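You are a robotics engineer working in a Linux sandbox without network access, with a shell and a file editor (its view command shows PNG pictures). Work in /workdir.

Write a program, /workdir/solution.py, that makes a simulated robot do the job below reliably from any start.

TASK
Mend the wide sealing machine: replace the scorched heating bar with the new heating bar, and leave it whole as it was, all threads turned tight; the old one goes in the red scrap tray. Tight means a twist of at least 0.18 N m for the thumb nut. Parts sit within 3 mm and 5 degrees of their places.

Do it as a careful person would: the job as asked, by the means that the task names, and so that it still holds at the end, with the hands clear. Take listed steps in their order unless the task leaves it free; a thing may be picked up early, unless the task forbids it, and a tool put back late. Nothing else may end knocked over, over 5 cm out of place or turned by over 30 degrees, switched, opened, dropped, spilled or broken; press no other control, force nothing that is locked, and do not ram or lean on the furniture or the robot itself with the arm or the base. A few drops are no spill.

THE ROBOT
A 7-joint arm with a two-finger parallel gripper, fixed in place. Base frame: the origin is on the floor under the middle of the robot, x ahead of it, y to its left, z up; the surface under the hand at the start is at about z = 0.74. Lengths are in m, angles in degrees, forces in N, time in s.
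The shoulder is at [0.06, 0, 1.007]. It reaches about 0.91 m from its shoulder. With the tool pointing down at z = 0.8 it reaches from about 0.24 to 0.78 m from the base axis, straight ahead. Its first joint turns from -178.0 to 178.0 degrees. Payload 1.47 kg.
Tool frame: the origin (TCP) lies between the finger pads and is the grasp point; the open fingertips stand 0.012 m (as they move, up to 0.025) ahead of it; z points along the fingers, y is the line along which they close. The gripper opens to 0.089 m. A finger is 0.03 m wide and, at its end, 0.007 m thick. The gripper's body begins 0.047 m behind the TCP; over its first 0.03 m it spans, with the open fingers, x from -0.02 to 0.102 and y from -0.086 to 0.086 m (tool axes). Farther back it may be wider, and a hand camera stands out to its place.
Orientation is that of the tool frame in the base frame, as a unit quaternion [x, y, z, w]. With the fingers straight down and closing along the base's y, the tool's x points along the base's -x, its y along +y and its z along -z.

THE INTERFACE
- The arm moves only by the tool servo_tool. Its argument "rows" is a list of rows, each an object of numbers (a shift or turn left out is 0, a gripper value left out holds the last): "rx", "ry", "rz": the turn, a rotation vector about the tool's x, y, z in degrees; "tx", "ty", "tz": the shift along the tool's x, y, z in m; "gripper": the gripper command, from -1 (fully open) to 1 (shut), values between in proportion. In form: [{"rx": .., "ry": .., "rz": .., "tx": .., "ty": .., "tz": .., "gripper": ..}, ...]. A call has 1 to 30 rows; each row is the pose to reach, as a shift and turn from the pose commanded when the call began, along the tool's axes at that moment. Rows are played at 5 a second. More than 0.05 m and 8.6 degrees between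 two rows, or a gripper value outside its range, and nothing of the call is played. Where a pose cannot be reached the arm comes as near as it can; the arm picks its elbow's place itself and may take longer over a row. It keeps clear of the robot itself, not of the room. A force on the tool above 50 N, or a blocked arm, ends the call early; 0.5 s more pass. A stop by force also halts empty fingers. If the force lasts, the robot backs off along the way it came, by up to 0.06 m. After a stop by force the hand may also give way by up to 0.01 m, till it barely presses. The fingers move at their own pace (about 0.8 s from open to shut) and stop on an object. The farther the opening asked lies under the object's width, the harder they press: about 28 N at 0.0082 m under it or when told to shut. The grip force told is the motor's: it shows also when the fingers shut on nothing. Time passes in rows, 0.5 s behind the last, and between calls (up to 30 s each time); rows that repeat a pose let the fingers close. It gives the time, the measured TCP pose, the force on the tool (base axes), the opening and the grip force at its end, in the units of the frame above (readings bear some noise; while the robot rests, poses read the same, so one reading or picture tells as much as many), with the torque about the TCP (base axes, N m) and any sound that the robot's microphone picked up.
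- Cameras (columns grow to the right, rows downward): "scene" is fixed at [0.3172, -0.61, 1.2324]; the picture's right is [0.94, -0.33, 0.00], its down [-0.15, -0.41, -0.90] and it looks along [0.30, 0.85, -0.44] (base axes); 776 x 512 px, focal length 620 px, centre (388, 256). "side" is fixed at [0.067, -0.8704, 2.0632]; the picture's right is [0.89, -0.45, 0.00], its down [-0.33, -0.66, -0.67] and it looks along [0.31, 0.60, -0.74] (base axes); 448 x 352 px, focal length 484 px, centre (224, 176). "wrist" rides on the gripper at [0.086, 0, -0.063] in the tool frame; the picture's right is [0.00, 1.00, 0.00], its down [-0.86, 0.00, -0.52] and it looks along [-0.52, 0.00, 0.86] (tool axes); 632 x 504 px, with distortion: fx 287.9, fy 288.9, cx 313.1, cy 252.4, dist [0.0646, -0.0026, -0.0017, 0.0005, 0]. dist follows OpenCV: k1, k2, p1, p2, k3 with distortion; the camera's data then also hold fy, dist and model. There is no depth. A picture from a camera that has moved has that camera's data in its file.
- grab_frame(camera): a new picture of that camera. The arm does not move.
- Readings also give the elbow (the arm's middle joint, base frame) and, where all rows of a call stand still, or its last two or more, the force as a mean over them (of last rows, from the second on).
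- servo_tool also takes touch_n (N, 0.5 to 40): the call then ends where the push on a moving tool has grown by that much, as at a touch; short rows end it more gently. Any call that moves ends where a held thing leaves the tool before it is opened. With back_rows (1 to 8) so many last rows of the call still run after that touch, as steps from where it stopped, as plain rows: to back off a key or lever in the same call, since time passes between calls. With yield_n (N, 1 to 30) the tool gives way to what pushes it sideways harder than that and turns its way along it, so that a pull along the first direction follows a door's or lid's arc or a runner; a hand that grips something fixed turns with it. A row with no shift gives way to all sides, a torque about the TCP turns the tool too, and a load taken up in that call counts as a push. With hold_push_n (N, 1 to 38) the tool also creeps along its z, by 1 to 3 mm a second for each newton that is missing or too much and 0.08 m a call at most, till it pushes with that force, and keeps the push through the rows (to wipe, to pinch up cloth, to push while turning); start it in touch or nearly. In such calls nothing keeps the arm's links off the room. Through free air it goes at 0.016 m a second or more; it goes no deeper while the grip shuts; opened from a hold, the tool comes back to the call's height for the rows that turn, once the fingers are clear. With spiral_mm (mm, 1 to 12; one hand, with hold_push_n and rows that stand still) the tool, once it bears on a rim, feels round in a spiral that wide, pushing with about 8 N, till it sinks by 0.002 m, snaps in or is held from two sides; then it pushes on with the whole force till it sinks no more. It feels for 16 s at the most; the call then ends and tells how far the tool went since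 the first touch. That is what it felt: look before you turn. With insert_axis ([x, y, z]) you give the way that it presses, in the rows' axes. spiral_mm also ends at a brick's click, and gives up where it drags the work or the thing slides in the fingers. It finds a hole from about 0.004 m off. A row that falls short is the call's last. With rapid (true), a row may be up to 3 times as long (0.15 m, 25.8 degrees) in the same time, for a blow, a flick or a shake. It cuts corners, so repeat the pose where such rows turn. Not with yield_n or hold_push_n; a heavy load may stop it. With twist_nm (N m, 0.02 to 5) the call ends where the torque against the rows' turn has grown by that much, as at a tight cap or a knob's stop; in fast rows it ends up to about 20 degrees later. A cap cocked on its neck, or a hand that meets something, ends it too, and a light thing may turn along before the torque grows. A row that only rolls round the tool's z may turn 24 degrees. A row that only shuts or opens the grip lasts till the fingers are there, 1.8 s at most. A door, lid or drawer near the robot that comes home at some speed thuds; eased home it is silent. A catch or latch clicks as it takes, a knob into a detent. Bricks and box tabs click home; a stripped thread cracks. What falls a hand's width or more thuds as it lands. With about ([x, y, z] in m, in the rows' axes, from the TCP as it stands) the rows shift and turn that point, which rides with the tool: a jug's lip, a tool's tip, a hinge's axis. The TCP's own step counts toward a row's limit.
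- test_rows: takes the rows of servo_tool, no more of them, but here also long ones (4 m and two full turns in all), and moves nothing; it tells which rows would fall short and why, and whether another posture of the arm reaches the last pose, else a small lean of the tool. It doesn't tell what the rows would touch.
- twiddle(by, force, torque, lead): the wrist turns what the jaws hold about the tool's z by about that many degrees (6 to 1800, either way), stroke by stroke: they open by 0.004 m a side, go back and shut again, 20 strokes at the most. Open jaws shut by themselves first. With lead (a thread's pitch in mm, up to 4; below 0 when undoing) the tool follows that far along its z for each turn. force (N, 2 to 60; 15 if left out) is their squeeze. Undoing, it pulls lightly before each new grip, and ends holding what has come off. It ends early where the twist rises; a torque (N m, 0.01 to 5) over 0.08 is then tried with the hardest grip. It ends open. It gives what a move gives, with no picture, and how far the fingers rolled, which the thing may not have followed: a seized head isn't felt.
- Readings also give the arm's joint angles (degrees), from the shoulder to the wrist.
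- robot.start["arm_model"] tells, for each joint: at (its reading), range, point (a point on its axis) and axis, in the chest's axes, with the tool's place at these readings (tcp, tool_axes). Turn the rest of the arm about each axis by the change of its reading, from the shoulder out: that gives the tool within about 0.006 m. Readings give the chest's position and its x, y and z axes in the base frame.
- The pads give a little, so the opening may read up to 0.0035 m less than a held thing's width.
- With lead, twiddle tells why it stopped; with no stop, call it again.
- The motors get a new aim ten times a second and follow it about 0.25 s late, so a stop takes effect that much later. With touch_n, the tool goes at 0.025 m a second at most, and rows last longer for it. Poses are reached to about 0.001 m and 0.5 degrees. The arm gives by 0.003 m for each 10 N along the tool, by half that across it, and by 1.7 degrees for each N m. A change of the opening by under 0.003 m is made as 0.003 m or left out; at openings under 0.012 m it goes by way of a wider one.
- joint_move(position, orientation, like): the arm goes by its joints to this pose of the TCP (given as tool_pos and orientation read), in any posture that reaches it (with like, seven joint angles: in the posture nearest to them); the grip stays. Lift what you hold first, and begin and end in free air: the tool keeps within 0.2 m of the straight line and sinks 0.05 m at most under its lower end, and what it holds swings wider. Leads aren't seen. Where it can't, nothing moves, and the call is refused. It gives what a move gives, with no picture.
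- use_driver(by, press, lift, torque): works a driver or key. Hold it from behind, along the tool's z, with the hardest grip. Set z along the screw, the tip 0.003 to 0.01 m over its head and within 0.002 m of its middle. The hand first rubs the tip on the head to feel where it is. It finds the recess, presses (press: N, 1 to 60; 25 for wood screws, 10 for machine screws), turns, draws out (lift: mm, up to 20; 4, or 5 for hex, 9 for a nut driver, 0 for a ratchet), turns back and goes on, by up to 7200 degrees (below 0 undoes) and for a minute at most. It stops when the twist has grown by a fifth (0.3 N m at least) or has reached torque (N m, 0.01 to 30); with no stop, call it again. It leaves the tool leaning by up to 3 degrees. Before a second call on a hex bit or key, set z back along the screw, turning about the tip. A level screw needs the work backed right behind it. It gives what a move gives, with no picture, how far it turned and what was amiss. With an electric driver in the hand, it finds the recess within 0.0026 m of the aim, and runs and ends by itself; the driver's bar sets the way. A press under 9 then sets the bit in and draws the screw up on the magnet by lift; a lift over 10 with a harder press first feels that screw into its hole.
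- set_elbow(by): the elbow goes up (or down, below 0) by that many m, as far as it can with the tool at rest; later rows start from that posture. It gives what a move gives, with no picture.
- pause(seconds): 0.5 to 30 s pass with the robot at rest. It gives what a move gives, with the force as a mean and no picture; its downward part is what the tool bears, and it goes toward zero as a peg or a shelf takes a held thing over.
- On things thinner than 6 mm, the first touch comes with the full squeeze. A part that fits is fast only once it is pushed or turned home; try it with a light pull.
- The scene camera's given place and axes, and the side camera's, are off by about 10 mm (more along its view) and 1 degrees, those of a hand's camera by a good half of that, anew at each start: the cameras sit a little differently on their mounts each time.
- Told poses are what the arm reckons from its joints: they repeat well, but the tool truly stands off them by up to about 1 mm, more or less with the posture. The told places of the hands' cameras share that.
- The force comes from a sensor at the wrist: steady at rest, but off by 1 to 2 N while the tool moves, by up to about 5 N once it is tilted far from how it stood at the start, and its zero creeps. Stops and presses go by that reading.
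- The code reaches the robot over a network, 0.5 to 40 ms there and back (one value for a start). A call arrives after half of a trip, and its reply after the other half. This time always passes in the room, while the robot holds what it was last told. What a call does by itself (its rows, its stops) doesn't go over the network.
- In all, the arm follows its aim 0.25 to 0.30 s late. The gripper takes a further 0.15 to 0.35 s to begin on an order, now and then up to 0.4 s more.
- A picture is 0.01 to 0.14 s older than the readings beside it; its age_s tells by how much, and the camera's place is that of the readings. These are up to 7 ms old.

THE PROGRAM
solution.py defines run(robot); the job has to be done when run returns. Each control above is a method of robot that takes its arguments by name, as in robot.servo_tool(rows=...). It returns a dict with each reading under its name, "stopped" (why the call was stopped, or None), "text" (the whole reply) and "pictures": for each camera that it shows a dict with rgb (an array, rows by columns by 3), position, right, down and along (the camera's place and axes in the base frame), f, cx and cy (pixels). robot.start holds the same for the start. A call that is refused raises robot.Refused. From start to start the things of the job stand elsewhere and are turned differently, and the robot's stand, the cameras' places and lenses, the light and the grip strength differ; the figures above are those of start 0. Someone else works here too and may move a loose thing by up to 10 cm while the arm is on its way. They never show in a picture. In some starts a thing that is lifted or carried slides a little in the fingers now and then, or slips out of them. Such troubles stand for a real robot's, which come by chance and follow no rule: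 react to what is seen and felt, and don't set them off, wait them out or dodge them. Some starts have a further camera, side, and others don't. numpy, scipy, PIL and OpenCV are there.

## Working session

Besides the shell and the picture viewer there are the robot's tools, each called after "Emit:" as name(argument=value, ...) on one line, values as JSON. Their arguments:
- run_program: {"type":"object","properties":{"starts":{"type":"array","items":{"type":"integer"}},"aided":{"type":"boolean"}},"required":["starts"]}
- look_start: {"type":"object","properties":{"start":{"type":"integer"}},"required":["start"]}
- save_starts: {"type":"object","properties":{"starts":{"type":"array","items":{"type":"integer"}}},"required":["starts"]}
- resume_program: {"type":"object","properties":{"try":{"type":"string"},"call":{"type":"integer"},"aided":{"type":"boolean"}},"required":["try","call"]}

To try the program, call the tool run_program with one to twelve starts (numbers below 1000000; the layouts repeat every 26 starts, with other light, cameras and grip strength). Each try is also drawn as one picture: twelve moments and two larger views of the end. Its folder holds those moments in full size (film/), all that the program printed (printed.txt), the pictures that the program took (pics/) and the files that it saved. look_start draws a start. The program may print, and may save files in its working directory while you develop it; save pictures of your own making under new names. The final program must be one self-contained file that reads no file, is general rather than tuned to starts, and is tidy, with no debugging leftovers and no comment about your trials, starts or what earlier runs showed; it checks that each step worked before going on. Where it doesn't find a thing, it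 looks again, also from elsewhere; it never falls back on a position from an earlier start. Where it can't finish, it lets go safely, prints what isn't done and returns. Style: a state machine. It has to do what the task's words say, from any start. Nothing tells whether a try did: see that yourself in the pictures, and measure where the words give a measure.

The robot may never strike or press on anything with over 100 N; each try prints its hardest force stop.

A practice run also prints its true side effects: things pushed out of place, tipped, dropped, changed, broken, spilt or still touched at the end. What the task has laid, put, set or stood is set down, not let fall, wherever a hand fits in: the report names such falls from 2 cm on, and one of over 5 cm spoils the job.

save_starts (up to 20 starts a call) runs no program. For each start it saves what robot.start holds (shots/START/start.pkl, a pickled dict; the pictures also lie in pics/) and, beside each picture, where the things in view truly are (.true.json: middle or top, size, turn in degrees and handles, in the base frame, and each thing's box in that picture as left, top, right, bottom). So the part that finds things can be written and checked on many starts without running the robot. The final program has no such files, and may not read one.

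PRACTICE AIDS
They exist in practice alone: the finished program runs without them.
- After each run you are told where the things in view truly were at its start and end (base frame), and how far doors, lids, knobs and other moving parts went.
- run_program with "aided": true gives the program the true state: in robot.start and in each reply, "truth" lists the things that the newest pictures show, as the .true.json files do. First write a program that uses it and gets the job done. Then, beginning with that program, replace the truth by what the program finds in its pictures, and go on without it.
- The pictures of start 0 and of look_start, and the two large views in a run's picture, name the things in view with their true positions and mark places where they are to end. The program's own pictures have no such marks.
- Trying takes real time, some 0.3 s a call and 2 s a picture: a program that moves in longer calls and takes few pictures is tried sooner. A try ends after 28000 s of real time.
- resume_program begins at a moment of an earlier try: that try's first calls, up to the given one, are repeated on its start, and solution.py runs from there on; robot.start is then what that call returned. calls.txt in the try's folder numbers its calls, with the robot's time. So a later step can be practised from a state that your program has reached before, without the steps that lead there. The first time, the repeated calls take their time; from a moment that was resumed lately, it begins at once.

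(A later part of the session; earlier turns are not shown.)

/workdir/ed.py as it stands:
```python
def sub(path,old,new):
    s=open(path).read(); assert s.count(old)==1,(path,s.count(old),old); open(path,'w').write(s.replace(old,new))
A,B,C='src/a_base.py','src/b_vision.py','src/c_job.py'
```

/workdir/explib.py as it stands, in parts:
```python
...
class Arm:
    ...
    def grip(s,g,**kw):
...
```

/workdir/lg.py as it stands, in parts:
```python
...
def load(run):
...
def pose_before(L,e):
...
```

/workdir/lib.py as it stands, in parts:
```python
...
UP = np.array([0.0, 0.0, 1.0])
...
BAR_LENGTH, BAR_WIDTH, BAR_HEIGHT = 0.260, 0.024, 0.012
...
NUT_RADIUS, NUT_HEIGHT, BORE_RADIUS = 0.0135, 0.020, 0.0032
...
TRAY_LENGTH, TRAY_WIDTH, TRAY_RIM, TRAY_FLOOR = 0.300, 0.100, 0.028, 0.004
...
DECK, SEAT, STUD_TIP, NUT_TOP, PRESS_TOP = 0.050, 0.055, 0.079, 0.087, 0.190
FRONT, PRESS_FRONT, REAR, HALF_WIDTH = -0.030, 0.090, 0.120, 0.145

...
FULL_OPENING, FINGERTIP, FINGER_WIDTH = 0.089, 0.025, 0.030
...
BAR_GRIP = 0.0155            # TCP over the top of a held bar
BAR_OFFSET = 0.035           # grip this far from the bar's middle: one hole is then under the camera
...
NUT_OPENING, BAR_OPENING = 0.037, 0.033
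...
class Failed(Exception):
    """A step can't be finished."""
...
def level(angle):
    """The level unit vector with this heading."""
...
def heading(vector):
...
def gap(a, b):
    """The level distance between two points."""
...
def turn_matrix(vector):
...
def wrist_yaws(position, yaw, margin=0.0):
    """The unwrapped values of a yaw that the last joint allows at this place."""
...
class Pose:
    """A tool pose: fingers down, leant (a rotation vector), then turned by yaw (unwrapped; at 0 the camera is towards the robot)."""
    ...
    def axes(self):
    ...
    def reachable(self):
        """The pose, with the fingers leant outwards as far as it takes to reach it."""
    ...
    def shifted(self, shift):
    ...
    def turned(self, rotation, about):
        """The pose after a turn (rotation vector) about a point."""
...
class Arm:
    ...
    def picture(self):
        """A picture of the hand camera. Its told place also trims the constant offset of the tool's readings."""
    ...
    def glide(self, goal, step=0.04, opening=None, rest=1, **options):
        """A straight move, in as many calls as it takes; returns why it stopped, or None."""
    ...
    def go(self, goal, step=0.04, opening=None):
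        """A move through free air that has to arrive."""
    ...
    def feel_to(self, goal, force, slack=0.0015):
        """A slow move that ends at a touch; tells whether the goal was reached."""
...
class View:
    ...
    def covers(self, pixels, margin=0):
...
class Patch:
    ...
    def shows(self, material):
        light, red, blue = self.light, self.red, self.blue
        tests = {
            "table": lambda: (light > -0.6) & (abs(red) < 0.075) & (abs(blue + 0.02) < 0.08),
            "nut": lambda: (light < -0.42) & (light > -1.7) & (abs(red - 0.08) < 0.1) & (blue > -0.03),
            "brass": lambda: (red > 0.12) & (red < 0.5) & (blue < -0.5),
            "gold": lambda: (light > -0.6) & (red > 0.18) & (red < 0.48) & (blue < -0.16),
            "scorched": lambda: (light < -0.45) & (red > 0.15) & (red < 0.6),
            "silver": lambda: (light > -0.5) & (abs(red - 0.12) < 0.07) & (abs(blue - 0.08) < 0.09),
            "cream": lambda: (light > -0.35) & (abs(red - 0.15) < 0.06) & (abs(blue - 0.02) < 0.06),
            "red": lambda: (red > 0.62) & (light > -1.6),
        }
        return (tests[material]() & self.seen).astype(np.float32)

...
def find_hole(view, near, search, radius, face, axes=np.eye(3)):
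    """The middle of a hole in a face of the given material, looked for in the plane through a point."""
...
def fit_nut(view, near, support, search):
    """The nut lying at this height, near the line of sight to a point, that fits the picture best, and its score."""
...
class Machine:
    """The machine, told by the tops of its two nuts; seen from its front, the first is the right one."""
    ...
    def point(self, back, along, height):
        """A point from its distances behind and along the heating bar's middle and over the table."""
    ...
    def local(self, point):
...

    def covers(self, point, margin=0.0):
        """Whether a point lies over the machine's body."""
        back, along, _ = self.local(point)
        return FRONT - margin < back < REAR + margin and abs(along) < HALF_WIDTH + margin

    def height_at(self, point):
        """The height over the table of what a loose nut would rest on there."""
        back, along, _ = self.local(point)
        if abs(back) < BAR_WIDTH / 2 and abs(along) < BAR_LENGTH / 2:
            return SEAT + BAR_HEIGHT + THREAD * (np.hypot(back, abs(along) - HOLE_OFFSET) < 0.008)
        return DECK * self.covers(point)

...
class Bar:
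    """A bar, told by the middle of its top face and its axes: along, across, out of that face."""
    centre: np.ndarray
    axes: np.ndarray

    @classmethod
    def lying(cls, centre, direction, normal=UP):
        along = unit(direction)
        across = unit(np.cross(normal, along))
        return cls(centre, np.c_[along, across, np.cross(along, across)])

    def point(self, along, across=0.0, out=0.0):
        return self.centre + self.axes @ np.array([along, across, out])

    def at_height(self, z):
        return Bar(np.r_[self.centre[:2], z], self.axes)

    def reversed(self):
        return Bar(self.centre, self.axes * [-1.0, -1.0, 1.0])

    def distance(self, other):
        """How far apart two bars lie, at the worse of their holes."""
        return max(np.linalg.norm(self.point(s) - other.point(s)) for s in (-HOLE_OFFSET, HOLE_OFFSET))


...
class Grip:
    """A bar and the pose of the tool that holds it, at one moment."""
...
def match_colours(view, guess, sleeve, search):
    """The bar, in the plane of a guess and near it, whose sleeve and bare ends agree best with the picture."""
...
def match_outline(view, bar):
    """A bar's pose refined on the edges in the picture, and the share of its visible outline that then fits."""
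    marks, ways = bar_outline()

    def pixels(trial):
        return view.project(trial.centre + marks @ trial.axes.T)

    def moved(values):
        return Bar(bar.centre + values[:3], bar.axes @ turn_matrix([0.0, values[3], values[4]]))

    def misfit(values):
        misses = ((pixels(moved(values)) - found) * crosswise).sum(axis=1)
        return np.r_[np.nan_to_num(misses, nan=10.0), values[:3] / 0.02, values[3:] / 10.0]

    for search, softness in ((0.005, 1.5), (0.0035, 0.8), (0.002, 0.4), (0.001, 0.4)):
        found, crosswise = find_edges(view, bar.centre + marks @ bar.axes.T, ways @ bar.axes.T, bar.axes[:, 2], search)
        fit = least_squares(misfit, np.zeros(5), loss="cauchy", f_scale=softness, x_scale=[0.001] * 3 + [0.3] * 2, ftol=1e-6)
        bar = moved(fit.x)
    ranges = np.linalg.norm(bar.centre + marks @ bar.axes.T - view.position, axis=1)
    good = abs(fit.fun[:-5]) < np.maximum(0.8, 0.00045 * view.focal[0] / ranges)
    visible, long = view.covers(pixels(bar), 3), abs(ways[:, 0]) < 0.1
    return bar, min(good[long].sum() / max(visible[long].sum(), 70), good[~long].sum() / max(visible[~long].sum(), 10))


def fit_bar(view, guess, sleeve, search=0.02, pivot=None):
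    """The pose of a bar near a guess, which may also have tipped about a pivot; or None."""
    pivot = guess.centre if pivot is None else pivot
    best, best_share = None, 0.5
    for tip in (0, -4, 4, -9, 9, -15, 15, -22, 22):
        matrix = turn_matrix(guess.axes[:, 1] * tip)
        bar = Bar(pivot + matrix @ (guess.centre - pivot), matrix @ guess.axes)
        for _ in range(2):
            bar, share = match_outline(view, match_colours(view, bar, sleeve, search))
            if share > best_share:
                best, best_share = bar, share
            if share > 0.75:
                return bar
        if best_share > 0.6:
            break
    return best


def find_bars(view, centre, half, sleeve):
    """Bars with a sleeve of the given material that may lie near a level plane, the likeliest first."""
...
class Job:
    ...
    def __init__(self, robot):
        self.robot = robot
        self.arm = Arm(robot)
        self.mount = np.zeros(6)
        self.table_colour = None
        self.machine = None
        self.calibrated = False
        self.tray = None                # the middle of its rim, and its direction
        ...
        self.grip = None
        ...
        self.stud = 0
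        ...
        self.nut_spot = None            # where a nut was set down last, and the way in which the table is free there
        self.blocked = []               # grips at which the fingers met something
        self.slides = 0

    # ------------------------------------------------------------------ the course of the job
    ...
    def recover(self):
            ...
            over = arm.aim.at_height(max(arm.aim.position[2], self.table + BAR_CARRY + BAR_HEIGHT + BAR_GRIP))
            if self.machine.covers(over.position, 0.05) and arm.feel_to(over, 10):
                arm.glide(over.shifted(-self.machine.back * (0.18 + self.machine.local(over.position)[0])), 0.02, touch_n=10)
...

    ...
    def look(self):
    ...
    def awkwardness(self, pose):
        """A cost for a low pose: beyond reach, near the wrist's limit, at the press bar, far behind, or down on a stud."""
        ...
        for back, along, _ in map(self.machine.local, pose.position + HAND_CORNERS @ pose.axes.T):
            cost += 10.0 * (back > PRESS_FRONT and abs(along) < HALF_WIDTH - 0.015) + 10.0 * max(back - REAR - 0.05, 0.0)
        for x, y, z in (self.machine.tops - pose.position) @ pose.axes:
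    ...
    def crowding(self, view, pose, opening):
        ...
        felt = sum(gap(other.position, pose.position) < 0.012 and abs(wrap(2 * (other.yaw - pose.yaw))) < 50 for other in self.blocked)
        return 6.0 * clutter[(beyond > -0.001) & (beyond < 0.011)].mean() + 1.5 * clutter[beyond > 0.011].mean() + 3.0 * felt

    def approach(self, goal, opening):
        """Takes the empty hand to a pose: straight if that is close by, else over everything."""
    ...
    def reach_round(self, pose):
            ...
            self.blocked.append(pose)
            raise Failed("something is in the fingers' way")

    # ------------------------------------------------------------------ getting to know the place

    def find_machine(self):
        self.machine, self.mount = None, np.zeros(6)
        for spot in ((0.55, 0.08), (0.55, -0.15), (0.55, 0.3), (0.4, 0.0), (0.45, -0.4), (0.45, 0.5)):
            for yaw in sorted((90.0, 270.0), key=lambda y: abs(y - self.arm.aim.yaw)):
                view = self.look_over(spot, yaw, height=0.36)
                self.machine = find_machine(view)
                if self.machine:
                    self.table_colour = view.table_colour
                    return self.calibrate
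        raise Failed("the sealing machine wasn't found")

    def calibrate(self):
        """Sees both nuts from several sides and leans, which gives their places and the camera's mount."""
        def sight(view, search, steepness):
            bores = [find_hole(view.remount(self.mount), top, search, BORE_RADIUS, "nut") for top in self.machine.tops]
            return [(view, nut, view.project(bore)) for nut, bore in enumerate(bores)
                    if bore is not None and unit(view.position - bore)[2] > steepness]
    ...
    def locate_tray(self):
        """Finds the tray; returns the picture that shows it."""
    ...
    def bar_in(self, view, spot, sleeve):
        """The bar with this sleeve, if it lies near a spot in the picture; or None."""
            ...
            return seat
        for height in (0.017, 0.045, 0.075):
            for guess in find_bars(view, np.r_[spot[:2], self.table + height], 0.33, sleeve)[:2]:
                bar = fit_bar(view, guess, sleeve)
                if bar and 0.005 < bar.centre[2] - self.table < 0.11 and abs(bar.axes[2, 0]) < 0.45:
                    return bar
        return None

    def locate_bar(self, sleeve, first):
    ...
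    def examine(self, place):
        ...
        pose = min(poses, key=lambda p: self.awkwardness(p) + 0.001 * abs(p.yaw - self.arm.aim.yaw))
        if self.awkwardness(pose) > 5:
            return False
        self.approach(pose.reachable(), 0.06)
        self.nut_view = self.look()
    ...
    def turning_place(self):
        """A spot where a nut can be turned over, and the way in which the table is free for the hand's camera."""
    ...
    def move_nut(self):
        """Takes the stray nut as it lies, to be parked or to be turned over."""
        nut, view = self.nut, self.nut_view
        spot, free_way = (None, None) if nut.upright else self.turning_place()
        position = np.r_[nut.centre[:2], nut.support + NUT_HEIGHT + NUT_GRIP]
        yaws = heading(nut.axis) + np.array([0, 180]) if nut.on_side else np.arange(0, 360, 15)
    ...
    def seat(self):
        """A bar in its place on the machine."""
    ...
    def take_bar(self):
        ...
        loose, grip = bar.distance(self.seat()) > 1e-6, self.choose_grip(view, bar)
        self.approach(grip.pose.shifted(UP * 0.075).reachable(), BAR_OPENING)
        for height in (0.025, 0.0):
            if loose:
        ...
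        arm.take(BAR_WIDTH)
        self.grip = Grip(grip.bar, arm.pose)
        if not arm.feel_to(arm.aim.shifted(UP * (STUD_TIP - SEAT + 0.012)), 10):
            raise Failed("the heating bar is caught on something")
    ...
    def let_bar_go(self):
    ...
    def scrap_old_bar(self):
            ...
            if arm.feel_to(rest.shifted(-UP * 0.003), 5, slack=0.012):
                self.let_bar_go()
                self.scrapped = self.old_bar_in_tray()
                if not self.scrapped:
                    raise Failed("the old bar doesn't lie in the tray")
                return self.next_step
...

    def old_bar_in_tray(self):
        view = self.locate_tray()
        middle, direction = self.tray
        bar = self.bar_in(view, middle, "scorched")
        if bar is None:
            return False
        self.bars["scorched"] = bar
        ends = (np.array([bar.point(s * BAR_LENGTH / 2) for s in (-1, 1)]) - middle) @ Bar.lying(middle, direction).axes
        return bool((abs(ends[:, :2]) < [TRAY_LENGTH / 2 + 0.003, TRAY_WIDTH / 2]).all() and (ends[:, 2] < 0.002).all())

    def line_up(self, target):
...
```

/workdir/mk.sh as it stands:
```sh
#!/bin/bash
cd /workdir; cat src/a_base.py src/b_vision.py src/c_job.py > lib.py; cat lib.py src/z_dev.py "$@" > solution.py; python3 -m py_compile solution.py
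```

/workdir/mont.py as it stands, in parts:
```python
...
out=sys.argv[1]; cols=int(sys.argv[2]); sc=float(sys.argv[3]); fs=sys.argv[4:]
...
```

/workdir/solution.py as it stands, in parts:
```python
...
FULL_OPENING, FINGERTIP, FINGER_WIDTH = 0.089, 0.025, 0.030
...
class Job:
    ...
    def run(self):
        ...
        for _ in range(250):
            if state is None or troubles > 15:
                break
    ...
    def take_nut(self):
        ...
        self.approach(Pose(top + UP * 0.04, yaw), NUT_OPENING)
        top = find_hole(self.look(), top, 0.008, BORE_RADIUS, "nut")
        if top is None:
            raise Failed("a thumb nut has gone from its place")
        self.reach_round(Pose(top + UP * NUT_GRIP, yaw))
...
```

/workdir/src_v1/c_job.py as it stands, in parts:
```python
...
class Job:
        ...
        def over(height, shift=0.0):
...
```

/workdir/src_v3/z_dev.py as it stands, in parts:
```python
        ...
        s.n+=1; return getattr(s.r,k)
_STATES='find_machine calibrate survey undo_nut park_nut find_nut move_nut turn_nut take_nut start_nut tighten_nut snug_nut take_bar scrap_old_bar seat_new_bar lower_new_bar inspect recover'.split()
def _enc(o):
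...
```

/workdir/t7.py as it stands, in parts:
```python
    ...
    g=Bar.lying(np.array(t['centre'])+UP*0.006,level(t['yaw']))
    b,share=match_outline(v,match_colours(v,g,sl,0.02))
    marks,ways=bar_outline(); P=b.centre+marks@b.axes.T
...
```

View /workdir/v/m.png

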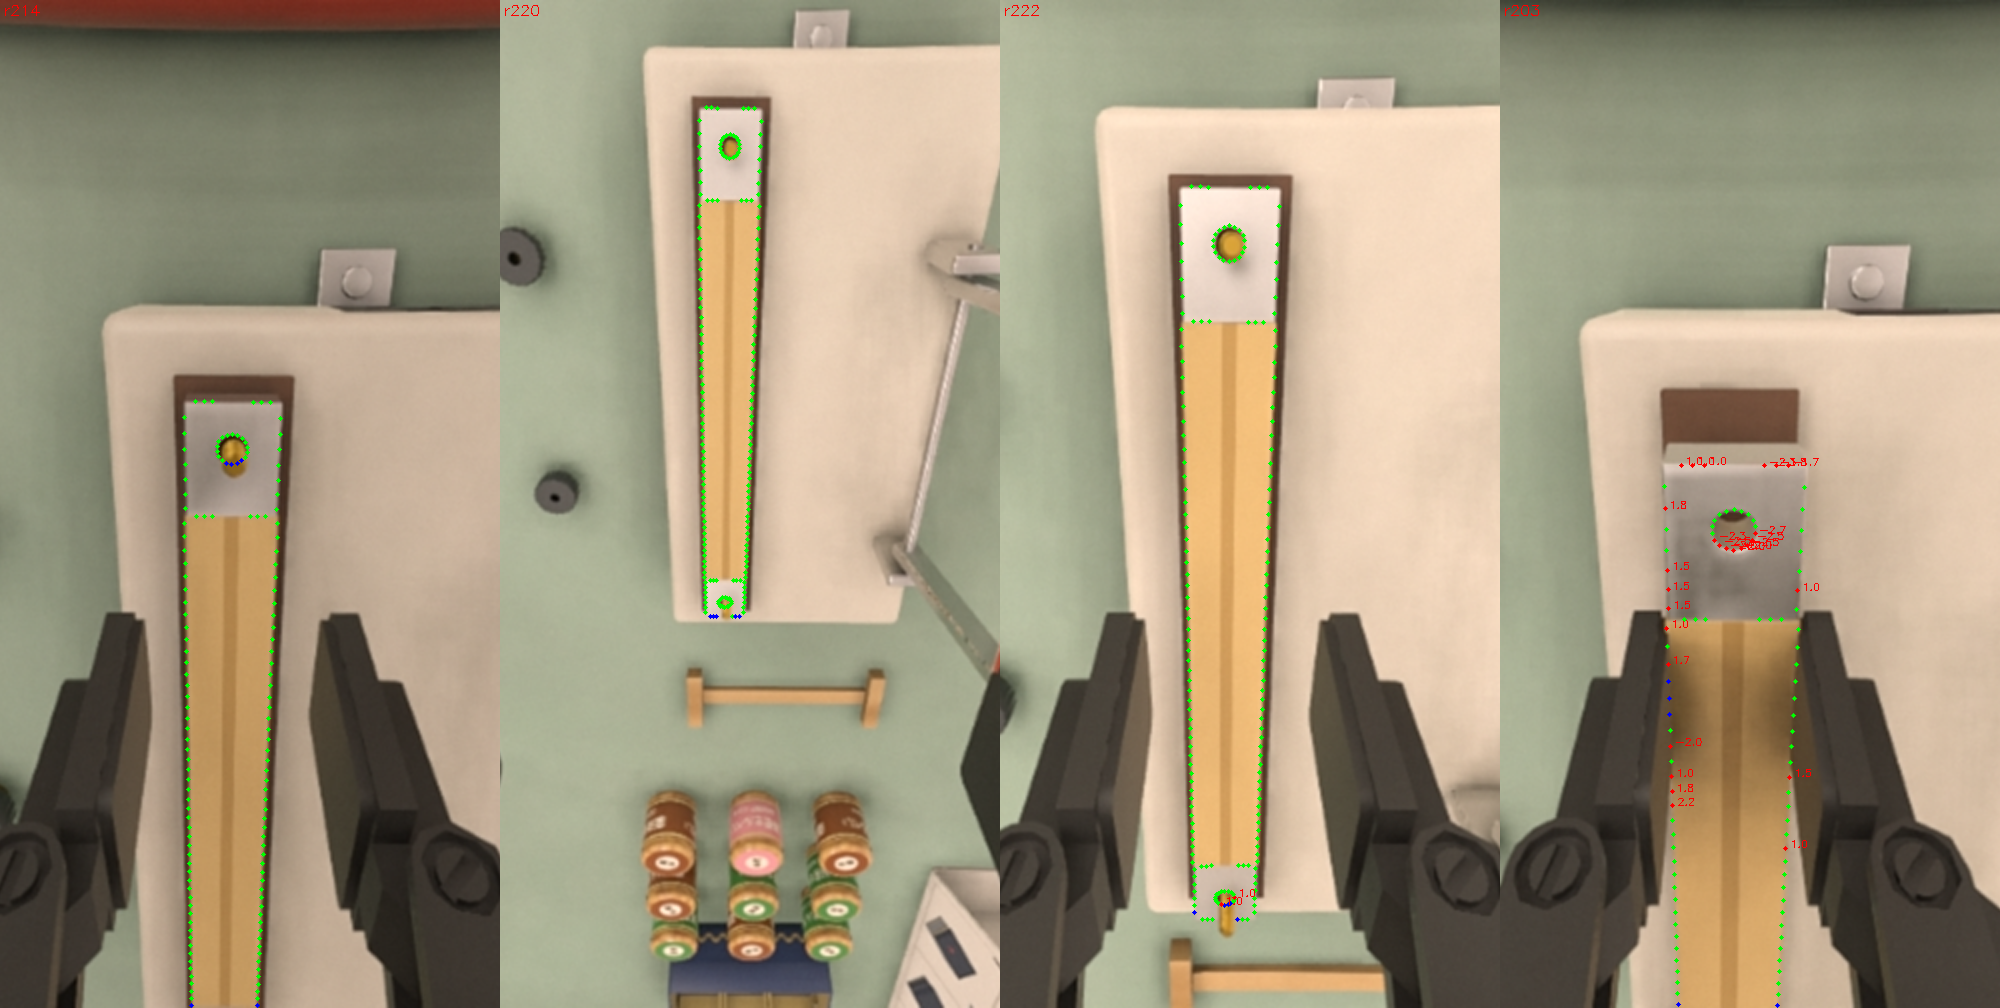

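```bash
cd /workdir; python3 - <<'E'
from ed import *
sub(A,'-0.030, 0.090, 0.120, 0.145','-0.030, 0.090, 0.120, 0.150')
sub(C,'abs(along) < HALF_WIDTH - 0.015)','abs(along) < HALF_WIDTH - 0.02)')
sub(B,'''"nut": lambda: (light < -0.42) & (light > -1.7) & (abs(red - 0.08) < 0.1) & (blue > -0.03),''',
 '''"nut": lambda: ((light < -0.42) & (light > -1.7) & (abs(red - 0.08) < 0.1) & (blue > -0.03)
                            | (abs(light + 0.4) < 0.18) & (abs(red - 0.1) < 0.035) & (abs(blue - 0.1) < 0.035)),''')
sub(B,'''"scorched": lambda: (light < -0.45) & (red > 0.15) & (red < 0.6),''','''"scorched": lambda: (light < np.where(blue > -0.15, -0.25, -0.45)) & (red > 0.15) & (red < 0.6),''')
sub(B,'''    def covers(self, point, margin=0.0):
        """Whether a point lies over the machine's body."""
        back, along, _ = self.local(point)
        return FRONT - margin < back < REAR + margin and abs(along) < HALF_WIDTH + margin
''','''    def inside(self, point):
        """How far a point lies within the outline of the machine's body; below 0 if outside."""
        back, along, _ = self.local(point)
        return min(back - FRONT, REAR - back, HALF_WIDTH - abs(along))

    def way_out(self, point):
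        """The level way from a point into the open: off the machine's nearest wall, or else to the table in front."""
        back, along, _ = self.local(point)
        if self.inside(point) < -0.06:
            return level(heading(self.point(-0.2, 0, 0) - point))
        return -self.back if back - FRONT < HALF_WIDTH - abs(along) else np.sign(along) * self.along
''')
sub(B,'return DECK * self.covers(point)','return DECK * (self.inside(point) > 0)')
sub(C,'self.machine.covers(over.position, 0.05)','self.machine.inside(over.position) > -0.05')
sub(B,'''    """A bar, told by the middle of its top face and its axes: along, across, out of that face."""
    centre: np.ndarray
    axes: np.ndarray
''','''    """A bar, told by the middle of its top face and its axes: along, across, out of that face."""
    centre: np.ndarray
    axes: np.ndarray
    share: float = 0.0    # of its visible outline that fits the picture it was found in
''')
sub(B,'''    """A bar's pose refined on the edges in the picture, and the share of its visible outline that then fits."""''','''    """A bar's pose refined on the edges in the picture."""''')
sub(B,'''    return bar, min(good[long].sum() / max(visible[long].sum(), 70), good[~long].sum() / max(visible[~long].sum(), 10))
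''','''    shares = good[long].sum() / max(visible[long].sum(), 70), good[~long].sum() / max(visible[~long].sum(), 10)
    return replace(bar, share=min(shares))
''')
sub(B,'''    best, best_share = None, 0.5
    for tip in (0, -4, 4, -9, 9, -15, 15, -22, 22):
        matrix = turn_matrix(guess.axes[:, 1] * tip)
        bar = Bar(pivot + matrix @ (guess.centre - pivot), matrix @ guess.axes)
        for _ in range(2):
            bar, share = match_outline(view, match_colours(view, bar, sleeve, search))
            if share > best_share:
                best, best_share = bar, share
            if share > 0.75:
                return bar
        if best_share > 0.6:
            break
    return best
''','''    best = replace(guess, share=0.0)
    for tip in (0, -4, 4, -9, 9, -15, 15, -22, 22):
        matrix = turn_matrix(guess.axes[:, 1] * tip)
        bar = Bar(pivot + matrix @ (guess.centre - pivot), matrix @ guess.axes)
        for _ in range(2):
            bar = match_outline(view, match_colours(view, bar, sleeve, search))
            best = max(best, bar, key=lambda fit: fit.share)
            if best.share > 0.75:
                return best
        if best.share > 0.6:
            break
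    return best if best.share > 0.5 else None
''')
sub(C,'''        for height in (0.017, 0.045, 0.075):
            for guess in find_bars(view, np.r_[spot[:2], self.table + height], 0.33, sleeve)[:2]:
                bar = fit_bar(view, guess, sleeve)
                if bar and 0.005 < bar.centre[2] - self.table < 0.11 and abs(bar.axes[2, 0]) < 0.45:
                    return bar
        return None
''','''        fits = []
        for height in (0.017, 0.045, 0.075):
            for guess in find_bars(view, np.r_[spot[:2], self.table + height], 0.33, sleeve)[:2]:
                bar = fit_bar(view, guess, sleeve)
                if bar and 0.005 < bar.centre[2] - self.table < 0.11 and abs(bar.axes[2, 0]) < 0.45:
                    if bar.share > 0.75:
                        return bar
                    fits.append(bar)
        return max(fits, key=lambda fit: fit.share, default=None)
''')
sub(C,'''        self.let_bar_go()
        bar = fit_bar(self.look(), seat, "gold")
        if bar is None or bar.distance(seat) > 0.002:''','''        self.let_bar_go()
        arm.go(Pose(seat.point(BAR_OFFSET, 0, 0.09), arm.aim.yaw))
        bar = fit_bar(self.look(), seat, "gold")
        if bar is None or bar.distance(seat) > 0.003:''')
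sub(C,'''        return 6.0 * clutter[(beyond > -0.001) & (beyond < 0.011)].mean() + 1.5 * clutter[beyond > 0.011].mean() + 3.0 * felt
''','''        cost = 6.0 * clutter[(beyond > -0.001) & (beyond < 0.011)].mean() + 1.5 * clutter[beyond > 0.011].mean()
        return cost + 3.0 * felt + 4.0 * self.on_wall(pose)

    def on_wall(self, pose):
        """Whether the open fingers, which widen upwards, would meet the machine's body."""
        depth = self.table + DECK + FINGERTIP - pose.position[2]
        corners = np.array(list(product((-1, 1), (-1, 1), (0,)))) * [FINGER_WIDTH / 2, 0.026 + 0.33 * depth, 0.0]
        return depth > 0.003 and max(map(self.machine.inside, pose.position + corners @ pose.axes.T)) > 0.002

    def hemmed_in(self, pose):
        return self.on_wall(pose) or sum(gap(other.position, pose.position) < 0.16 for other in self.blocked) >= 3
''')
sub(C,'''            raise Failed("something is in the fingers' way")
''','''            raise Failed("something is in the fingers' way")

    def drag_clear(self):
        """Draws a thing that the fingers can't get round into the open, with the shut fingers pressed on its top."""
        arm, top = self.arm, self.hemmed
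        way = self.machine.way_out(top)
        yaws = [y for side in (-90, 90) for y in wrist_yaws(top, heading(way) + side)]
        pose = min((Pose(top + UP * FINGERTIP, y).turned(20.0 * np.cross(UP, way), top) for y in yaws), key=self.awkwardness)
        self.blocked = []
        if self.awkwardness(pose) > 5:
            raise Failed("a thing lies out of reach")
        self.approach(pose.shifted(UP * 0.06), 0.0)
        arm.feel_to(pose.shifted(-UP * 0.006), 6)
        if arm.pose.position[2] > pose.position[2] + 0.012:
            raise Failed("something is in the fingers' way")
        arm.glide(arm.aim.shifted(way * 0.03), 0.003, hold_push_n=5)
        arm.go(arm.aim.shifted(UP * 0.06), 0.02)
        self.stray = top + way * 0.03
        return self.next_step
''')
sub(C,'''        self.blocked = []               # grips at which the fingers met something
''','''        self.blocked = []               # grips at which the fingers met something
        self.hemmed = None              # the top of a thing that has to be drawn into the open
''')
sub(C,'''        nut, view = self.nut, self.nut_view
        spot, free_way = (None, None) if nut.upright else self.turning_place()
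        position''','''        nut, view = self.nut, self.nut_view
        position''')
sub(C,'''        if self.awkwardness(pose) > 5:
            raise Failed("a thumb nut lies out of reach")
''','''        if self.hemmed_in(pose):
            self.hemmed = nut.centre + UP * (nut.centre[2] - nut.support)
            return self.drag_clear
        if self.awkwardness(pose) > 5:
            raise Failed("a thumb nut lies out of reach")
        spot, free_way = (None, None) if nut.upright else self.turning_place()
''')
sub(C,'''        self.approach(grip.pose.shifted(UP * 0.075).reachable(), BAR_OPENING)
''','''        if self.hemmed_in(grip.pose) and not self.scrapped and self.in_tray(bar):
            self.scrapped = True
            return self.next_step
        if self.hemmed_in(grip.pose) and self.machine.inside(bar.centre) < 0:
            self.hemmed = grip.pose.position - UP * BAR_GRIP
            return self.drag_clear
        self.approach(grip.pose.shifted(UP * 0.075).reachable(), BAR_OPENING)
''')
sub(C,'''        self.grip = Grip(grip.bar, arm.pose)
        if not arm.feel_to''','''        self.grip, self.blocked = Grip(grip.bar, arm.pose), []
        if not arm.feel_to''')
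sub(C,'''    def old_bar_in_tray(self):
        view = self.locate_tray()
        middle, direction = self.tray
        bar = self.bar_in(view, middle, "scorched")
        if bar is None:
            return False
        self.bars["scorched"] = bar
        ends = (np.array([bar.point(s * BAR_LENGTH / 2) for s in (-1, 1)]) - middle) @ Bar.lying(middle, direction).axes
        return bool((abs(ends[:, :2]) < [TRAY_LENGTH / 2 + 0.003, TRAY_WIDTH / 2]).all() and (ends[:, 2] < 0.002).all())
''','''    def in_tray(self, bar):
        ends = (np.array([bar.point(s * BAR_LENGTH / 2) for s in (-1, 1)]) - self.tray[0]) @ Bar.lying(*self.tray).axes
        return bool((abs(ends[:, :2]) < [TRAY_LENGTH / 2 + 0.003, TRAY_WIDTH / 2]).all() and (ends[:, 2] < 0.002).all())

    def old_bar_in_tray(self):
        view = self.locate_tray()
        bar = self.bar_in(view, self.tray[0], "scorched")
        self.bars["scorched"] = bar or self.bars["scorched"]
        return bar is not None and self.in_tray(bar)
''')
E
sed -i "s/lower_new_bar inspect recover/lower_new_bar inspect recover drag_clear/" src/z_dev.py; sed -i 's/b,share=match_outline(v,match_colours(v,g,sl,0.02))/b=match_outline(v,match_colours(v,g,sl,0.02)); share=b.share/' t7.py
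./mk.sh; python3 cal2.py 'runs/020_start24'; python3 t_nut.py 'runs/020_start2[45]' v
cat > t_park.py <<'E'
import sys,glob
from lg import *
for run in sorted(sum((glob.glob(f"runs/{a}_*") for a in sys.argv[1:]),[])):
    L=load(run.split('/')[1]); st=None; out=[]
    for e in L:
        if e[0]=='state': st=e
        if e[0]=='pic' and st[2]=='take_nut' and 'held_bore' not in e[3]:
            v=view(e); top=min(st[3]['job']['parked'],key=lambda t:gap(t,pose_before(L,e).position))
            h=find_hole(v,top,0.008,BORE_RADIUS,'nut'); out.append(None if h is None else round(gap(h,top)*1000,1))
    print(out,end=' ')
E
python3 t_park.py 015 017 020
```

```text
020_start24 ok 10 dmount [-0.2   0.    0.04 -0.03  0.05 -0.09] dtops [ 0.29  0.18  0.47 -0.11 -0.06  0.17] vs truth [-0.7  0.9 -0.4 -0.1  0.7 -0.5]
     [0.3 0.3 0.2 0.3 0.2 0.4 0.1 0.2 0.2 0.3 0.2 0.4 0.2 0.1 0.4 0.3 0.3 0.1 0.4 0. ]
020_start24 132 [0.52, -0.089, 0.75] 0 | (0, 0) (0, 0, array([-1.5,  0.1, -0.8])) 2.1
020_start24 187 [0.52, 0.051, 0.75] 0 | (0, 0) (0, 0, array([ 0.5,  0.4, -0.8])) 2.2
020_start25 93 [0.52, 0.01, 0.75] 0 | (0, 0) (0, 0, array([-2.5, -0.5,  0.3])) 2.2
020_start25 148 [0.52, 0.15, 0.75] 0 | (0, 0) (0, 0, array([-2. ,  0. ,  0.3])) 2.1
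020_start25 269 [0.545, 0.215, 0.75] 0 | (0, 0) (0, 0, array([-2. , -0.5,  0.3])) 2.1
020_start25 288 [0.521, 0.15, 0.75] 0 | (0, 0) (0, 0, array([-2.5,  0. ,  0.3])) 2.0
[0.2, 0.2, 0.2] [1.3, 0.4] [0.3, 0.4] [1.0, 0.9] [0.6, 0.4] [0.7, 0.6] [0.3, 0.7] [1.1, 0.4] [0.4, 0.5] [0.7, 0.3] [0.9, 0.1] [0.3, 0.3] [0.2, 0.2] [0.6, 0.8] [0.6, 0.4] [None, 0.7, 0.5, 4.4, 5.0, 1.0] [0.7, 0.7] [1.0, 0.2] [0.5, 0.2] [] [0.7, 0.9] [0.5, 0.6] [0.3, 0.8] [0.4, 0.7] [1.2, None, 0.2] [0.3, 0.8] [0.6, 0.7] [1.0, 0.4] 
```

```bash
cd /workdir; cat > t_nut2.py <<'E'
import sys,glob,time
from lg import *
from multiprocessing import Pool
def one(run):
    L=load(run.split('/')[1]); out=[]
    for e in L:
        if e[0]=='pic' and 'examine' in e[3][:4] and e[4]:
            v=view(e)
            tr=min([t for t in e[4] if t['name']=='thumb nut'],key=lambda t:gap(t['centre'],v.position),default=None)
            if tr is None or gap(tr['centre'],v.position)>0.05 or tr['tilt']>60: continue
            n,s=fit_nut(v,np.array(tr['centre']),Machine(e[7]).table,0.02)
            b=find_hole(v,n.centre+UP*0.01,0.009,BORE_RADIUS,'nut')
            out.append((tr['tilt'],round(float(s),2),round(gap(b,n.centre)*1000,1),round(gap(b,tr['centre'])*1000,1)))
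    return run[9:],out
if __name__=='__main__':
  with Pool(4) as p:
    for r in p.map(one,sorted(sum((glob.glob(f"runs/{a}_*") for a in sys.argv[1:]),[]))): print(*r)
E
python3 t_nut2.py 015 017 020; nproc
```

```text
start0 [(0, 0.96, 0.0, 0.7), (0, 0.96, 0.2, 1.4), (0, 0.96, 0.4, 1.1)]
start4 [(0, 0.91, 0.7, 0.6), (0, 0.92, 0.3, 0.3)]
start5 [(0, 0.91, 0.3, 0.4), (0, 0.96, 0.2, 0.3)]
start6 [(0, 0.95, 0.1, 1.0), (0, 0.96, 0.1, 1.0)]
start10 [(0, 0.97, 0.2, 0.8), (0, 0.96, 0.3, 0.7)]
start11 [(0, 0.91, 0.9, 0.4), (0, 0.95, 0.4, 0.8)]
start12 [(0, 0.94, 0.5, 1.2), (0, 0.95, 0.3, 1.1)]
start13 [(0, 0.96, 0.6, 0.8), (0, 0.96, 0.2, 0.5)]
start14 [(0, 0.96, 0.3, 0.5), (0, 0.96, 0.4, 0.4)]
start15 [(0, 0.96, 0.6, 1.3), (0, 0.96, 0.1, 1.5)]
start16 [(0, 0.96, 0.5, 0.6), (0, 0.95, 0.2, 0.7)]
start17 [(0, 0.96, 0.1, 1.2), (0, 0.95, 0.5, 0.6)]
start18 [(0, 0.97, 0.6, 0.6), (0, 0.96, 0.2, 0.3)]
start7 [(0, 0.96, 0.2, 0.9), (0, 0.96, 0.3, 1.2)]
start8 [(0, 0.97, 0.0, 0.7), (0, 0.97, 0.3, 1.0)]
start9 [(0, 0.96, 0.5, 1.0), (0, 0.95, 0.5, 0.7), (0, 0.96, 0.2, 1.0), (0, 0.95, 0.4, 0.9), (44, 0.95, 4.8, 6.7), (45, 0.96, 4.2, 7.8), (45, 0.96, 4.4, 8.1), (45, 0.96, 4.4, 6.8), (0, 0.95, 0.3, 1.0)]
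start1 [(0, 0.97, 0.4, 0.8), (0, 0.96, 0.3, 0.6)]
start19 [(0, 0.95, 0.6, 0.3), (0, 0.97, 0.3, 0.9)]
start2 [(0, 0.96, 0.1, 0.7), (0, 0.96, 0.2, 0.6)]
start20 [(0, 0.95, 0.3, 1.9), (0, 0.96, 0.1, 1.1)]
start21 [(0, 0.97, 0.2, 0.3), (0, 0.96, 0.4, 1.5)]
start22 [(0, 0.96, 0.2, 0.3), (0, 0.96, 0.2, 1.4)]
start23 [(0, 0.96, 0.2, 1.0), (0, 0.96, 0.1, 1.2)]
start24 [(0, 0.95, 0.5, 1.4), (0, 0.95, 0.3, 0.9)]
start25 [(0, 0.96, 0.4, 2.5), (0, 0.95, 0.4, 1.7), (0, 0.96, 0.4, 1.9), (0, 0.96, 0.6, 2.2)]
start3 [(0, 0.95, 0.1, 1.0), (0, 0.95, 0.4, 0.8)]
start34 [(0, 0.96, 0.3, 2.5), (0, 0.96, 0.2, 2.6)]
start35 [(0, 0.95, 0.3, 0.9), (0, 0.95, 0.2, 0.5)]
2
```

```bash
cd /workdir; python3 - <<'E'
from ed import *
sub(C,'''        top = find_hole(self.look(), top, 0.008, BORE_RADIUS, "nut")
        if top is None:
''','''        top = find_hole(self.look(), top, 0.008, BORE_RADIUS, "nut")
        if top is None or gap(top, self.stray) > 0.003:
''')
E
cat > z_stress.py <<'E'

_SEED=1
_BUDGET={'scrap_old_bar':2,'seat_new_bar':2,'park_nut':1,'start_nut':2}
def _stress(job,spy):
    rng=np.random.default_rng(int(abs(np.sum(spy.start['tool_pos']))*1e4+np.sum(spy.start['pictures']['wrist']['rgb'][:9,:9])if 'pictures' in spy.start and spy.start['pictures'] else 0)+_SEED)
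    budget=dict(_BUDGET); plan={'key':None}; orig=spy.servo_tool
    def servo(**kw):
        arm=job.arm; st=spy.line[-1].split('@')[0] if spy.line else ''
        if not arm.holding or budget.get(st,0)<=0 or len(kw)>1: return orig(**kw)
        if plan['key']!=spy.line[-1]:
            plan.update(key=spy.line[-1],rows=0,T=rng.integers(2,48 if 'bar' in st else 16),back=rng.uniform(-0.085,0.0) if rng.random()<0.5 else None)
        rows=kw['rows']; last=arm.aim.position
        for k,r in enumerate(rows):
            p=arm.aim.position+arm.aim.axes@np.array([r['tx'],r['ty'],r['tz']]); plan['rows']+=1
            a,b=job.machine.local(last),job.machine.local(p); last=p
            hit=plan['rows']>=plan['T'] if plan['back'] is None else (a[0]-plan['back'])*(b[0]-plan['back'])<0 and abs(b[1])<0.3
            if hit and b[2]>0.07:
                budget[st]-=1; k=max(k-2,0); g=1-2*(arm.opening+0.012)/FULL_OPENING
                cut=[dict(x) for x in rows[:k+4]]
                for x in cut[k:]: x['gripper']=g
                orig(rows=cut)
                L=dict(orig(rows=[{'gripper':1.0},{}])); L['stopped']='the held thing left the tool'
                print('DROP',spy.n,st,job.machine.local(np.array(L['tool_pos'])).round(3))
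                if L['grip_width']>0.008: L['stopped']=None; print('  (still held)')
                return L
        return orig(**kw)
    spy.servo_tool=servo
def _dev(job,spy):
    _stress(job,spy); job.run()
E
./mk.sh z_stress.py; sed -i 's/troubles > 15/troubles > 25/' solution.py
```

```text
(no output)
```

Emit:
run_program(starts=[101,102,103,104,105,106,107,108,109,110,111,112], aided=true)

```text
start 101: the program ran to its end; ended at 2075 s after 568 calls; force stops 0; side effects: seal bar old was dropped, not set down; picture: runs/022_start101/film.png
truly, at the start (base frame, m): new heating bar middle [0.544, -0.14, 0.758], turned 6.0 degrees; thumb nut middle [0.63, 0.298, 0.817], turned -90.0 degrees; thumb nut middle [0.63, 0.062, 0.817], turned -90.0 degrees; scorched heating bar middle [0.63, 0.18, 0.801], turned -90.0 degrees; scrap tray top [0.69, 0.45, 0.744], turned -90.0 degrees; soy cracker pack middle [0.579, -0.253, 0.767], turned -16.0 degrees; soy cracker pack middle [0.579, -0.334, 0.767], turned -53.0 degrees; bar rest middle [0.621, -0.143, 0.746], turned -18.0 degrees; shrimp cracker pack middle [0.66, -0.253, 0.767], turned 95.0 degrees; seaweed cracker pack middle [0.66, -0.334, 0.767], turned 58.0 degrees; seaweed cracker pack middle [0.579, -0.415, 0.767], turned -90.0 degrees
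truly, at the end (base frame, m): new heating bar middle [0.544, -0.14, 0.758], turned 6.0 degrees; thumb nut middle [0.521, 0.25, 0.75], turned -114.0 degrees; thumb nut middle [0.52, 0.109, 0.75], turned -96.0 degrees; scorched heating bar middle [0.565, 0.184, 0.746], turned -86.0 degrees; scrap tray top [0.69, 0.45, 0.744], turned -90.0 degrees; red scrap tray middle [0.69, 0.45, 0.754], turned -90.0 degrees; press bar middle [0.749, 0.18, 0.908], turned to 100.0 degrees (shut 0.0, open 100.0); leaflet middle [0.892, 0.11, 0.873], turned -94.0 degrees
truly, parts that move: press bar turns from 0 (shut) to 100 (open) degrees: 100 at the start, 100 to 100 on the way, 100 at the end
 as far as the arm can': 'row 20 (row 20: joint 1 at its end (1 is at the shoulder); short by 0.003 m and 0.0 degrees)'}
take_bar: the old heating bar wasn't found
   !! 468 1768.2 [0.5096, 0.4806, 1.0452] 0.0888  {'out of reach, approached as far as the arm can': 'row 2 (row 2: the arm is stretched; short by 0.006 m and 0.0 degrees)'}
   !! 487 1881.9 [0.6728, -0.2341, 1.0191] 0.0888  {'out of reach, approached as far as the arm can': 'row 20 (row 20: joint 1 at its end (1 is at the shoulder); short by 0.004 m and 0.0 degrees)'}
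take_bar: the arm didn't get to [ 0.674 -0.238  1.02 ] (None)
   !! 490 1884.7 [0.6724, -0.2328, 1.0244] 0.0888  {'out of reach, approached as far as the arm can': 'row 1 (row 1: joint 1 at its end (1 is at the shoulder); short by 0.012 m and 0.0 degrees)'}
take_bar: the old heating bar wasn't found
   !! 514 2013.0 [0.5108, 0.4775, 1.047] 0.0888  {'out of reach, approached as far as the arm can': 'row 2 (row 2: the arm is stretched; short by 0.007 m and 0.0 degrees)'}
   !! 515 2014.0 [0.5122, 0.4792, 1.0019] 0.0888  {'out of reach, approached as far as the arm can': 'row 2 (row 2: joint 4 at its end (1 is at the shoulder); short by 0.023 m and 0.0 degrees)'}
   !! 519 2017.7 [0.5816, 0.3896, 1.0207] 0.0888  {'out of reach, approached as far as the arm can': 'row 1 (row 1: joint 4 at its end (1 is at the shoulder); short by 0.029 m and 0.0 degrees)'}
   !! 520 2018.5 [0.5824, 0.3864, 1.0207] 0.0888  {'out of reach, approached as far as the arm can': 'row 1 (row 1: joint 4 at its end (1 is at the shoulder); short by 0.035 m and 0.0 degrees)'}
take_bar: the arm didn't get to [0.547 0.208 1.02 ] (None)
   !! 522 2020.6 [0.5817, 0.3859, 1.0609] 0.0888  {'out of reach, approached as far as the arm can': 'row 3 (row 3: the arm is stretched; short by 0.011 m and 0.0 degrees)'}
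take_bar: the arm didn't get to [0.583 0.386 1.02 ] (None)
take_bar: the arm didn't get to [0.583 0.386 1.02 ] (None)
take_bar: the arm didn't get to [0.583 0.386 1.02 ] (None)
take_bar: the arm didn't get to [0.583 0.386 1.02 ] (None)
take_bar: the arm didn't get to [0.583 0.386 1.02 ] (None)
take_bar: the arm didn't get to [0.583 0.386 1.02 ] (None)
take_bar: the arm didn't get to [0.583 0.386 1.02 ] (None)
take_bar: the arm didn't get to [0.583 0.386 1.02 ] (None)
take_bar: the arm didn't get to [0.583 0.386 1.02 ] (None)
Not done: the old bar in the scrap tray; the new bar on the studs; both thumb nuts tight; the last inspection
real 3557 calls 568 sim 2074.7

start 102: the program ran to its end; ended at 1215 s after 672 calls; force stops 0; side effects: none; picture: runs/022_start102/film.png
truly, at the start (base frame, m): new heating bar middle [0.666, -0.226, 0.746], turned 2.0 degrees; thumb nut middle [0.63, 0.098, 0.817], turned -90.0 degrees; thumb nut middle [0.63, -0.138, 0.817], turned -90.0 degrees; scorched heating bar middle [0.63, -0.02, 0.801], turned -90.0 degrees; scrap tray top [0.69, 0.25, 0.744], turned -90.0 degrees; press bar middle [0.749, -0.02, 0.908], turned to 100.0 degrees (shut 0.0, open 100.0)
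truly, at the end (base frame, m): new heating bar middle [0.631, -0.019, 0.801], turned 90.0 degrees; thumb nut middle [0.63, 0.098, 0.817], turned 33.0 degrees; thumb nut middle [0.63, -0.138, 0.817], turned 89.0 degrees; scorched heating bar middle [0.69, 0.252, 0.75], turned 1.0 degrees; scrap tray top [0.69, 0.25, 0.744], turned -90.0 degrees; press bar middle [0.749, -0.02, 0.908], turned to 100.0 degrees (shut 0.0, open 100.0); red scrap tray middle [0.69, 0.25, 0.754], turned -90.0 degrees; bar rest middle [0.68, -0.295, 0.746], turned 0.0 degrees; leaflet middle [0.978, 0.098, 0.873], turned -89.0 degrees
truly, parts that move: press bar turns from 0 (shut) to 100 (open) degrees: 100 at the start, 100 to 100 on the way, 100 at the end
   !! 82 161.7 [0.5204, -0.0912, 0.8607] 0.0388  {'heard': 'thud'}
DROP 83 park_nut [-0.11  -0.069  0.121]
park_nut: the held thing has left the fingers
DROP 201 seat_new_bar [-0.084 -0.206  0.143]
seat_new_bar: the held thing has left the fingers
   !! 217 432.6 [0.586, -0.2282, 0.8748] 0.0 stopped in row 6: the held thing left the tool; the commanded pose is  
seat_new_bar: the held thing has left the fingers
DROP 237 seat_new_bar [ 0.    -0.049  0.141]
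seat_new_bar: the held thing has left the fingers
drag_clear: the arm didn't get to [0.533 0.012 0.837] (None)
take_bar: the arm didn't get to [0.533 0.012 1.02 ] (None)
take_bar: the arm didn't get to [0.533 0.012 1.02 ] (None)
take_bar: the arm didn't get to [0.533 0.012 1.02 ] (None)
take_bar: the arm didn't get to [0.533 0.012 1.02 ] (None)
take_bar: the arm didn't get to [0.533 0.012 1.02 ] (None)
take_bar: the arm didn't get to [0.533 0.012 1.02 ] (None)
take_bar: the arm didn't get to [0.533 0.012 1.02 ] (None)
take_bar: the arm didn't get to [0.533 0.012 1.02 ] (None)
take_bar: the arm didn't get to [0.533 0.012 1.02 ] (None)
take_bar: the arm didn't get to [0.533 0.012 1.02 ] (None)
take_bar: the arm didn't get to [0.533 0.012 1.02 ] (None)
take_bar: the arm didn't get to [0.533 0.012 1.02 ] (None)
take_bar: the arm didn't get to [0.533 0.012 1.02 ] (None)
take_bar: the arm didn't get to [0.533 0.012 1.02 ] (None)
take_bar: the arm didn't get to [0.533 0.012 1.02 ] (None)
take_nut: a thumb nut has gone from its place
DROP 393 start_nut [ 0.    -0.117  0.12 ]
start_nut: the held thing has left the fingers
   !! 446 767.0 [0.6306, -0.1395, 0.8601] 0.0388  {'heard': 'thud'}
DROP 447 start_nut [ 0.    -0.118  0.12 ]
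start_nut: the held thing has left the fingers
start_nut: the nut has slid in the fingers
Thumb nut 1 is tight at 0.41 N m.
take_nut: a thumb nut has gone from its place
Thumb nut 2 is tight at 0.40 N m.
Done: the old bar is in the scrap tray, the new one is in its place, and both nuts are tight.
real 1464 calls 672 sim 1215.0

start 103: the program ran to its end; ended at 2853 s after 706 calls; force stops 0; side effects: seal bar old was dropped, not set down; picture: runs/022_start103/film.png
truly, at the start (base frame, m): new heating bar middle [0.602, -0.171, 0.758], turned -166.0 degrees; thumb nut middle [0.63, 0.198, 0.817], turned -90.0 degrees; thumb nut middle [0.63, -0.038, 0.817], turned -90.0 degrees; scorched heating bar middle [0.63, 0.08, 0.801], turned -90.0 degrees; scrap tray top [0.69, 0.35, 0.744], turned -90.0 degrees; soy cracker pack middle [0.579, -0.353, 0.767], turned -16.0 degrees; soy cracker pack middle [0.579, -0.434, 0.767], turned -53.0 degrees; shrimp cracker pack middle [0.66, -0.353, 0.767], turned 95.0 degrees
truly, at the end (base frame, m): new heating bar middle [0.602, -0.171, 0.758], turned -166.0 degrees; thumb nut middle [0.521, 0.151, 0.75], turned -119.0 degrees; thumb nut middle [0.519, 0.075, 0.75], turned -126.0 degrees; scorched heating bar middle [0.567, 0.075, 0.752], turned -87.0 degrees; scrap tray top [0.69, 0.35, 0.744], turned -90.0 degrees; shrimp cracker pack middle [0.66, -0.353, 0.767], turned 95.0 degrees; soy cracker pack middle [0.579, -0.353, 0.767], turned -16.0 degrees; soy cracker pack middle [0.741, -0.353, 0.767], turned -154.0 degrees; seaweed cracker pack middle [0.66, -0.434, 0.767], turned 58.0 degrees; bar rest middle [0.68, -0.195, 0.746], turned 0.0 degrees; soy cracker pack middle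 [0.579, -0.434, 0.767], turned -53.0 degrees; seaweed cracker pack middle [0.741, -0.434, 0.767], turned 169.0 degrees; soy cracker pack middle [0.66, -0.515, 0.767], turned 21.0 degrees; seaweed cracker pack middle [0.579, -0.515, 0.767], turned -90.0 degrees; seaweed cracker pack middle [0.741, -0.515, 0.767], turned 132.0 degrees; press bar middle [0.749, 0.08, 0.908], turned to 100.0 degrees (shut 0.0, open 100.0)
truly, parts that move: press bar turns from 0 (shut) to 100 (open) degrees: 100 at the start, 100 to 100 on the way, 100 at the end
22, -0.2918, 1.0208] 0.0884  {'out of reach, approached as far as the arm can': 'row 1 (row 1: joint 1 at its end (1 is at the shoulder); short by 0.014 m and 0.0 degrees)'}
take_bar: the arm didn't get to [0.623 0.342 1.019] (None)
   !! 637 2508.6 [0.6196, 0.3408, 1.0494] 0.0884  {'out of reach, approached as far as the arm can': 'row 2 (row 2: the arm is stretched; short by 0.004 m and 0.0 degrees)'}
   !! 656 2615.2 [0.6325, -0.2908, 1.0187] 0.0884  {'out of reach, approached as far as the arm can': 'row 19 (row 19: joint 1 at its end (1 is at the shoulder); short by 0.026 m and 0.0 degrees)'}
   !! 657 2616.0 [0.6327, -0.2913, 1.0187] 0.0884  {'out of reach, approached as far as the arm can': 'row 1 (row 1: joint 1 at its end (1 is at the shoulder); short by 0.026 m and 0.0 degrees)'}
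take_bar: the arm didn't get to [ 0.638 -0.316  1.019] (None)
   !! 659 2617.7 [0.633, -0.291, 1.022] 0.0884  {'out of reach, approached as far as the arm can': 'row 1 (row 1: joint 1 at its end (1 is at the shoulder); short by 0.014 m and 0.0 degrees)'}
   !! 680 2735.8 [0.6327, -0.2906, 1.0187] 0.0884  {'out of reach, approached as far as the arm can': 'row 19 (row 19: joint 1 at its end (1 is at the shoulder); short by 0.026 m and 0.0 degrees)'}
   !! 681 2736.6 [0.6321, -0.292, 1.0188] 0.0884  {'out of reach, approached as far as the arm can': 'row 1 (row 1: joint 1 at its end (1 is at the shoulder); short by 0.026 m and 0.0 degrees)'}
take_bar: the arm didn't get to [ 0.638 -0.316  1.019] (None)
   !! 683 2738.3 [0.6318, -0.2911, 1.0222] 0.0887  {'out of reach, approached as far as the arm can': 'row 1 (row 1: joint 1 at its end (1 is at the shoulder); short by 0.014 m and 0.0 degrees)'}
   !! 702 2848.9 [0.6335, -0.2909, 1.0188] 0.0884  {'out of reach, approached as far as the arm can': 'row 19 (row 19: joint 1 at its end (1 is at the shoulder); short by 0.026 m and 0.0 degrees)'}
   !! 703 2849.7 [0.6333, -0.2911, 1.0189] 0.0887  {'out of reach, approached as far as the arm can': 'row 1 (row 1: joint 1 at its end (1 is at the shoulder); short by 0.025 m and 0.0 degrees)'}
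take_bar: the arm didn't get to [ 0.638 -0.316  1.019] (None)
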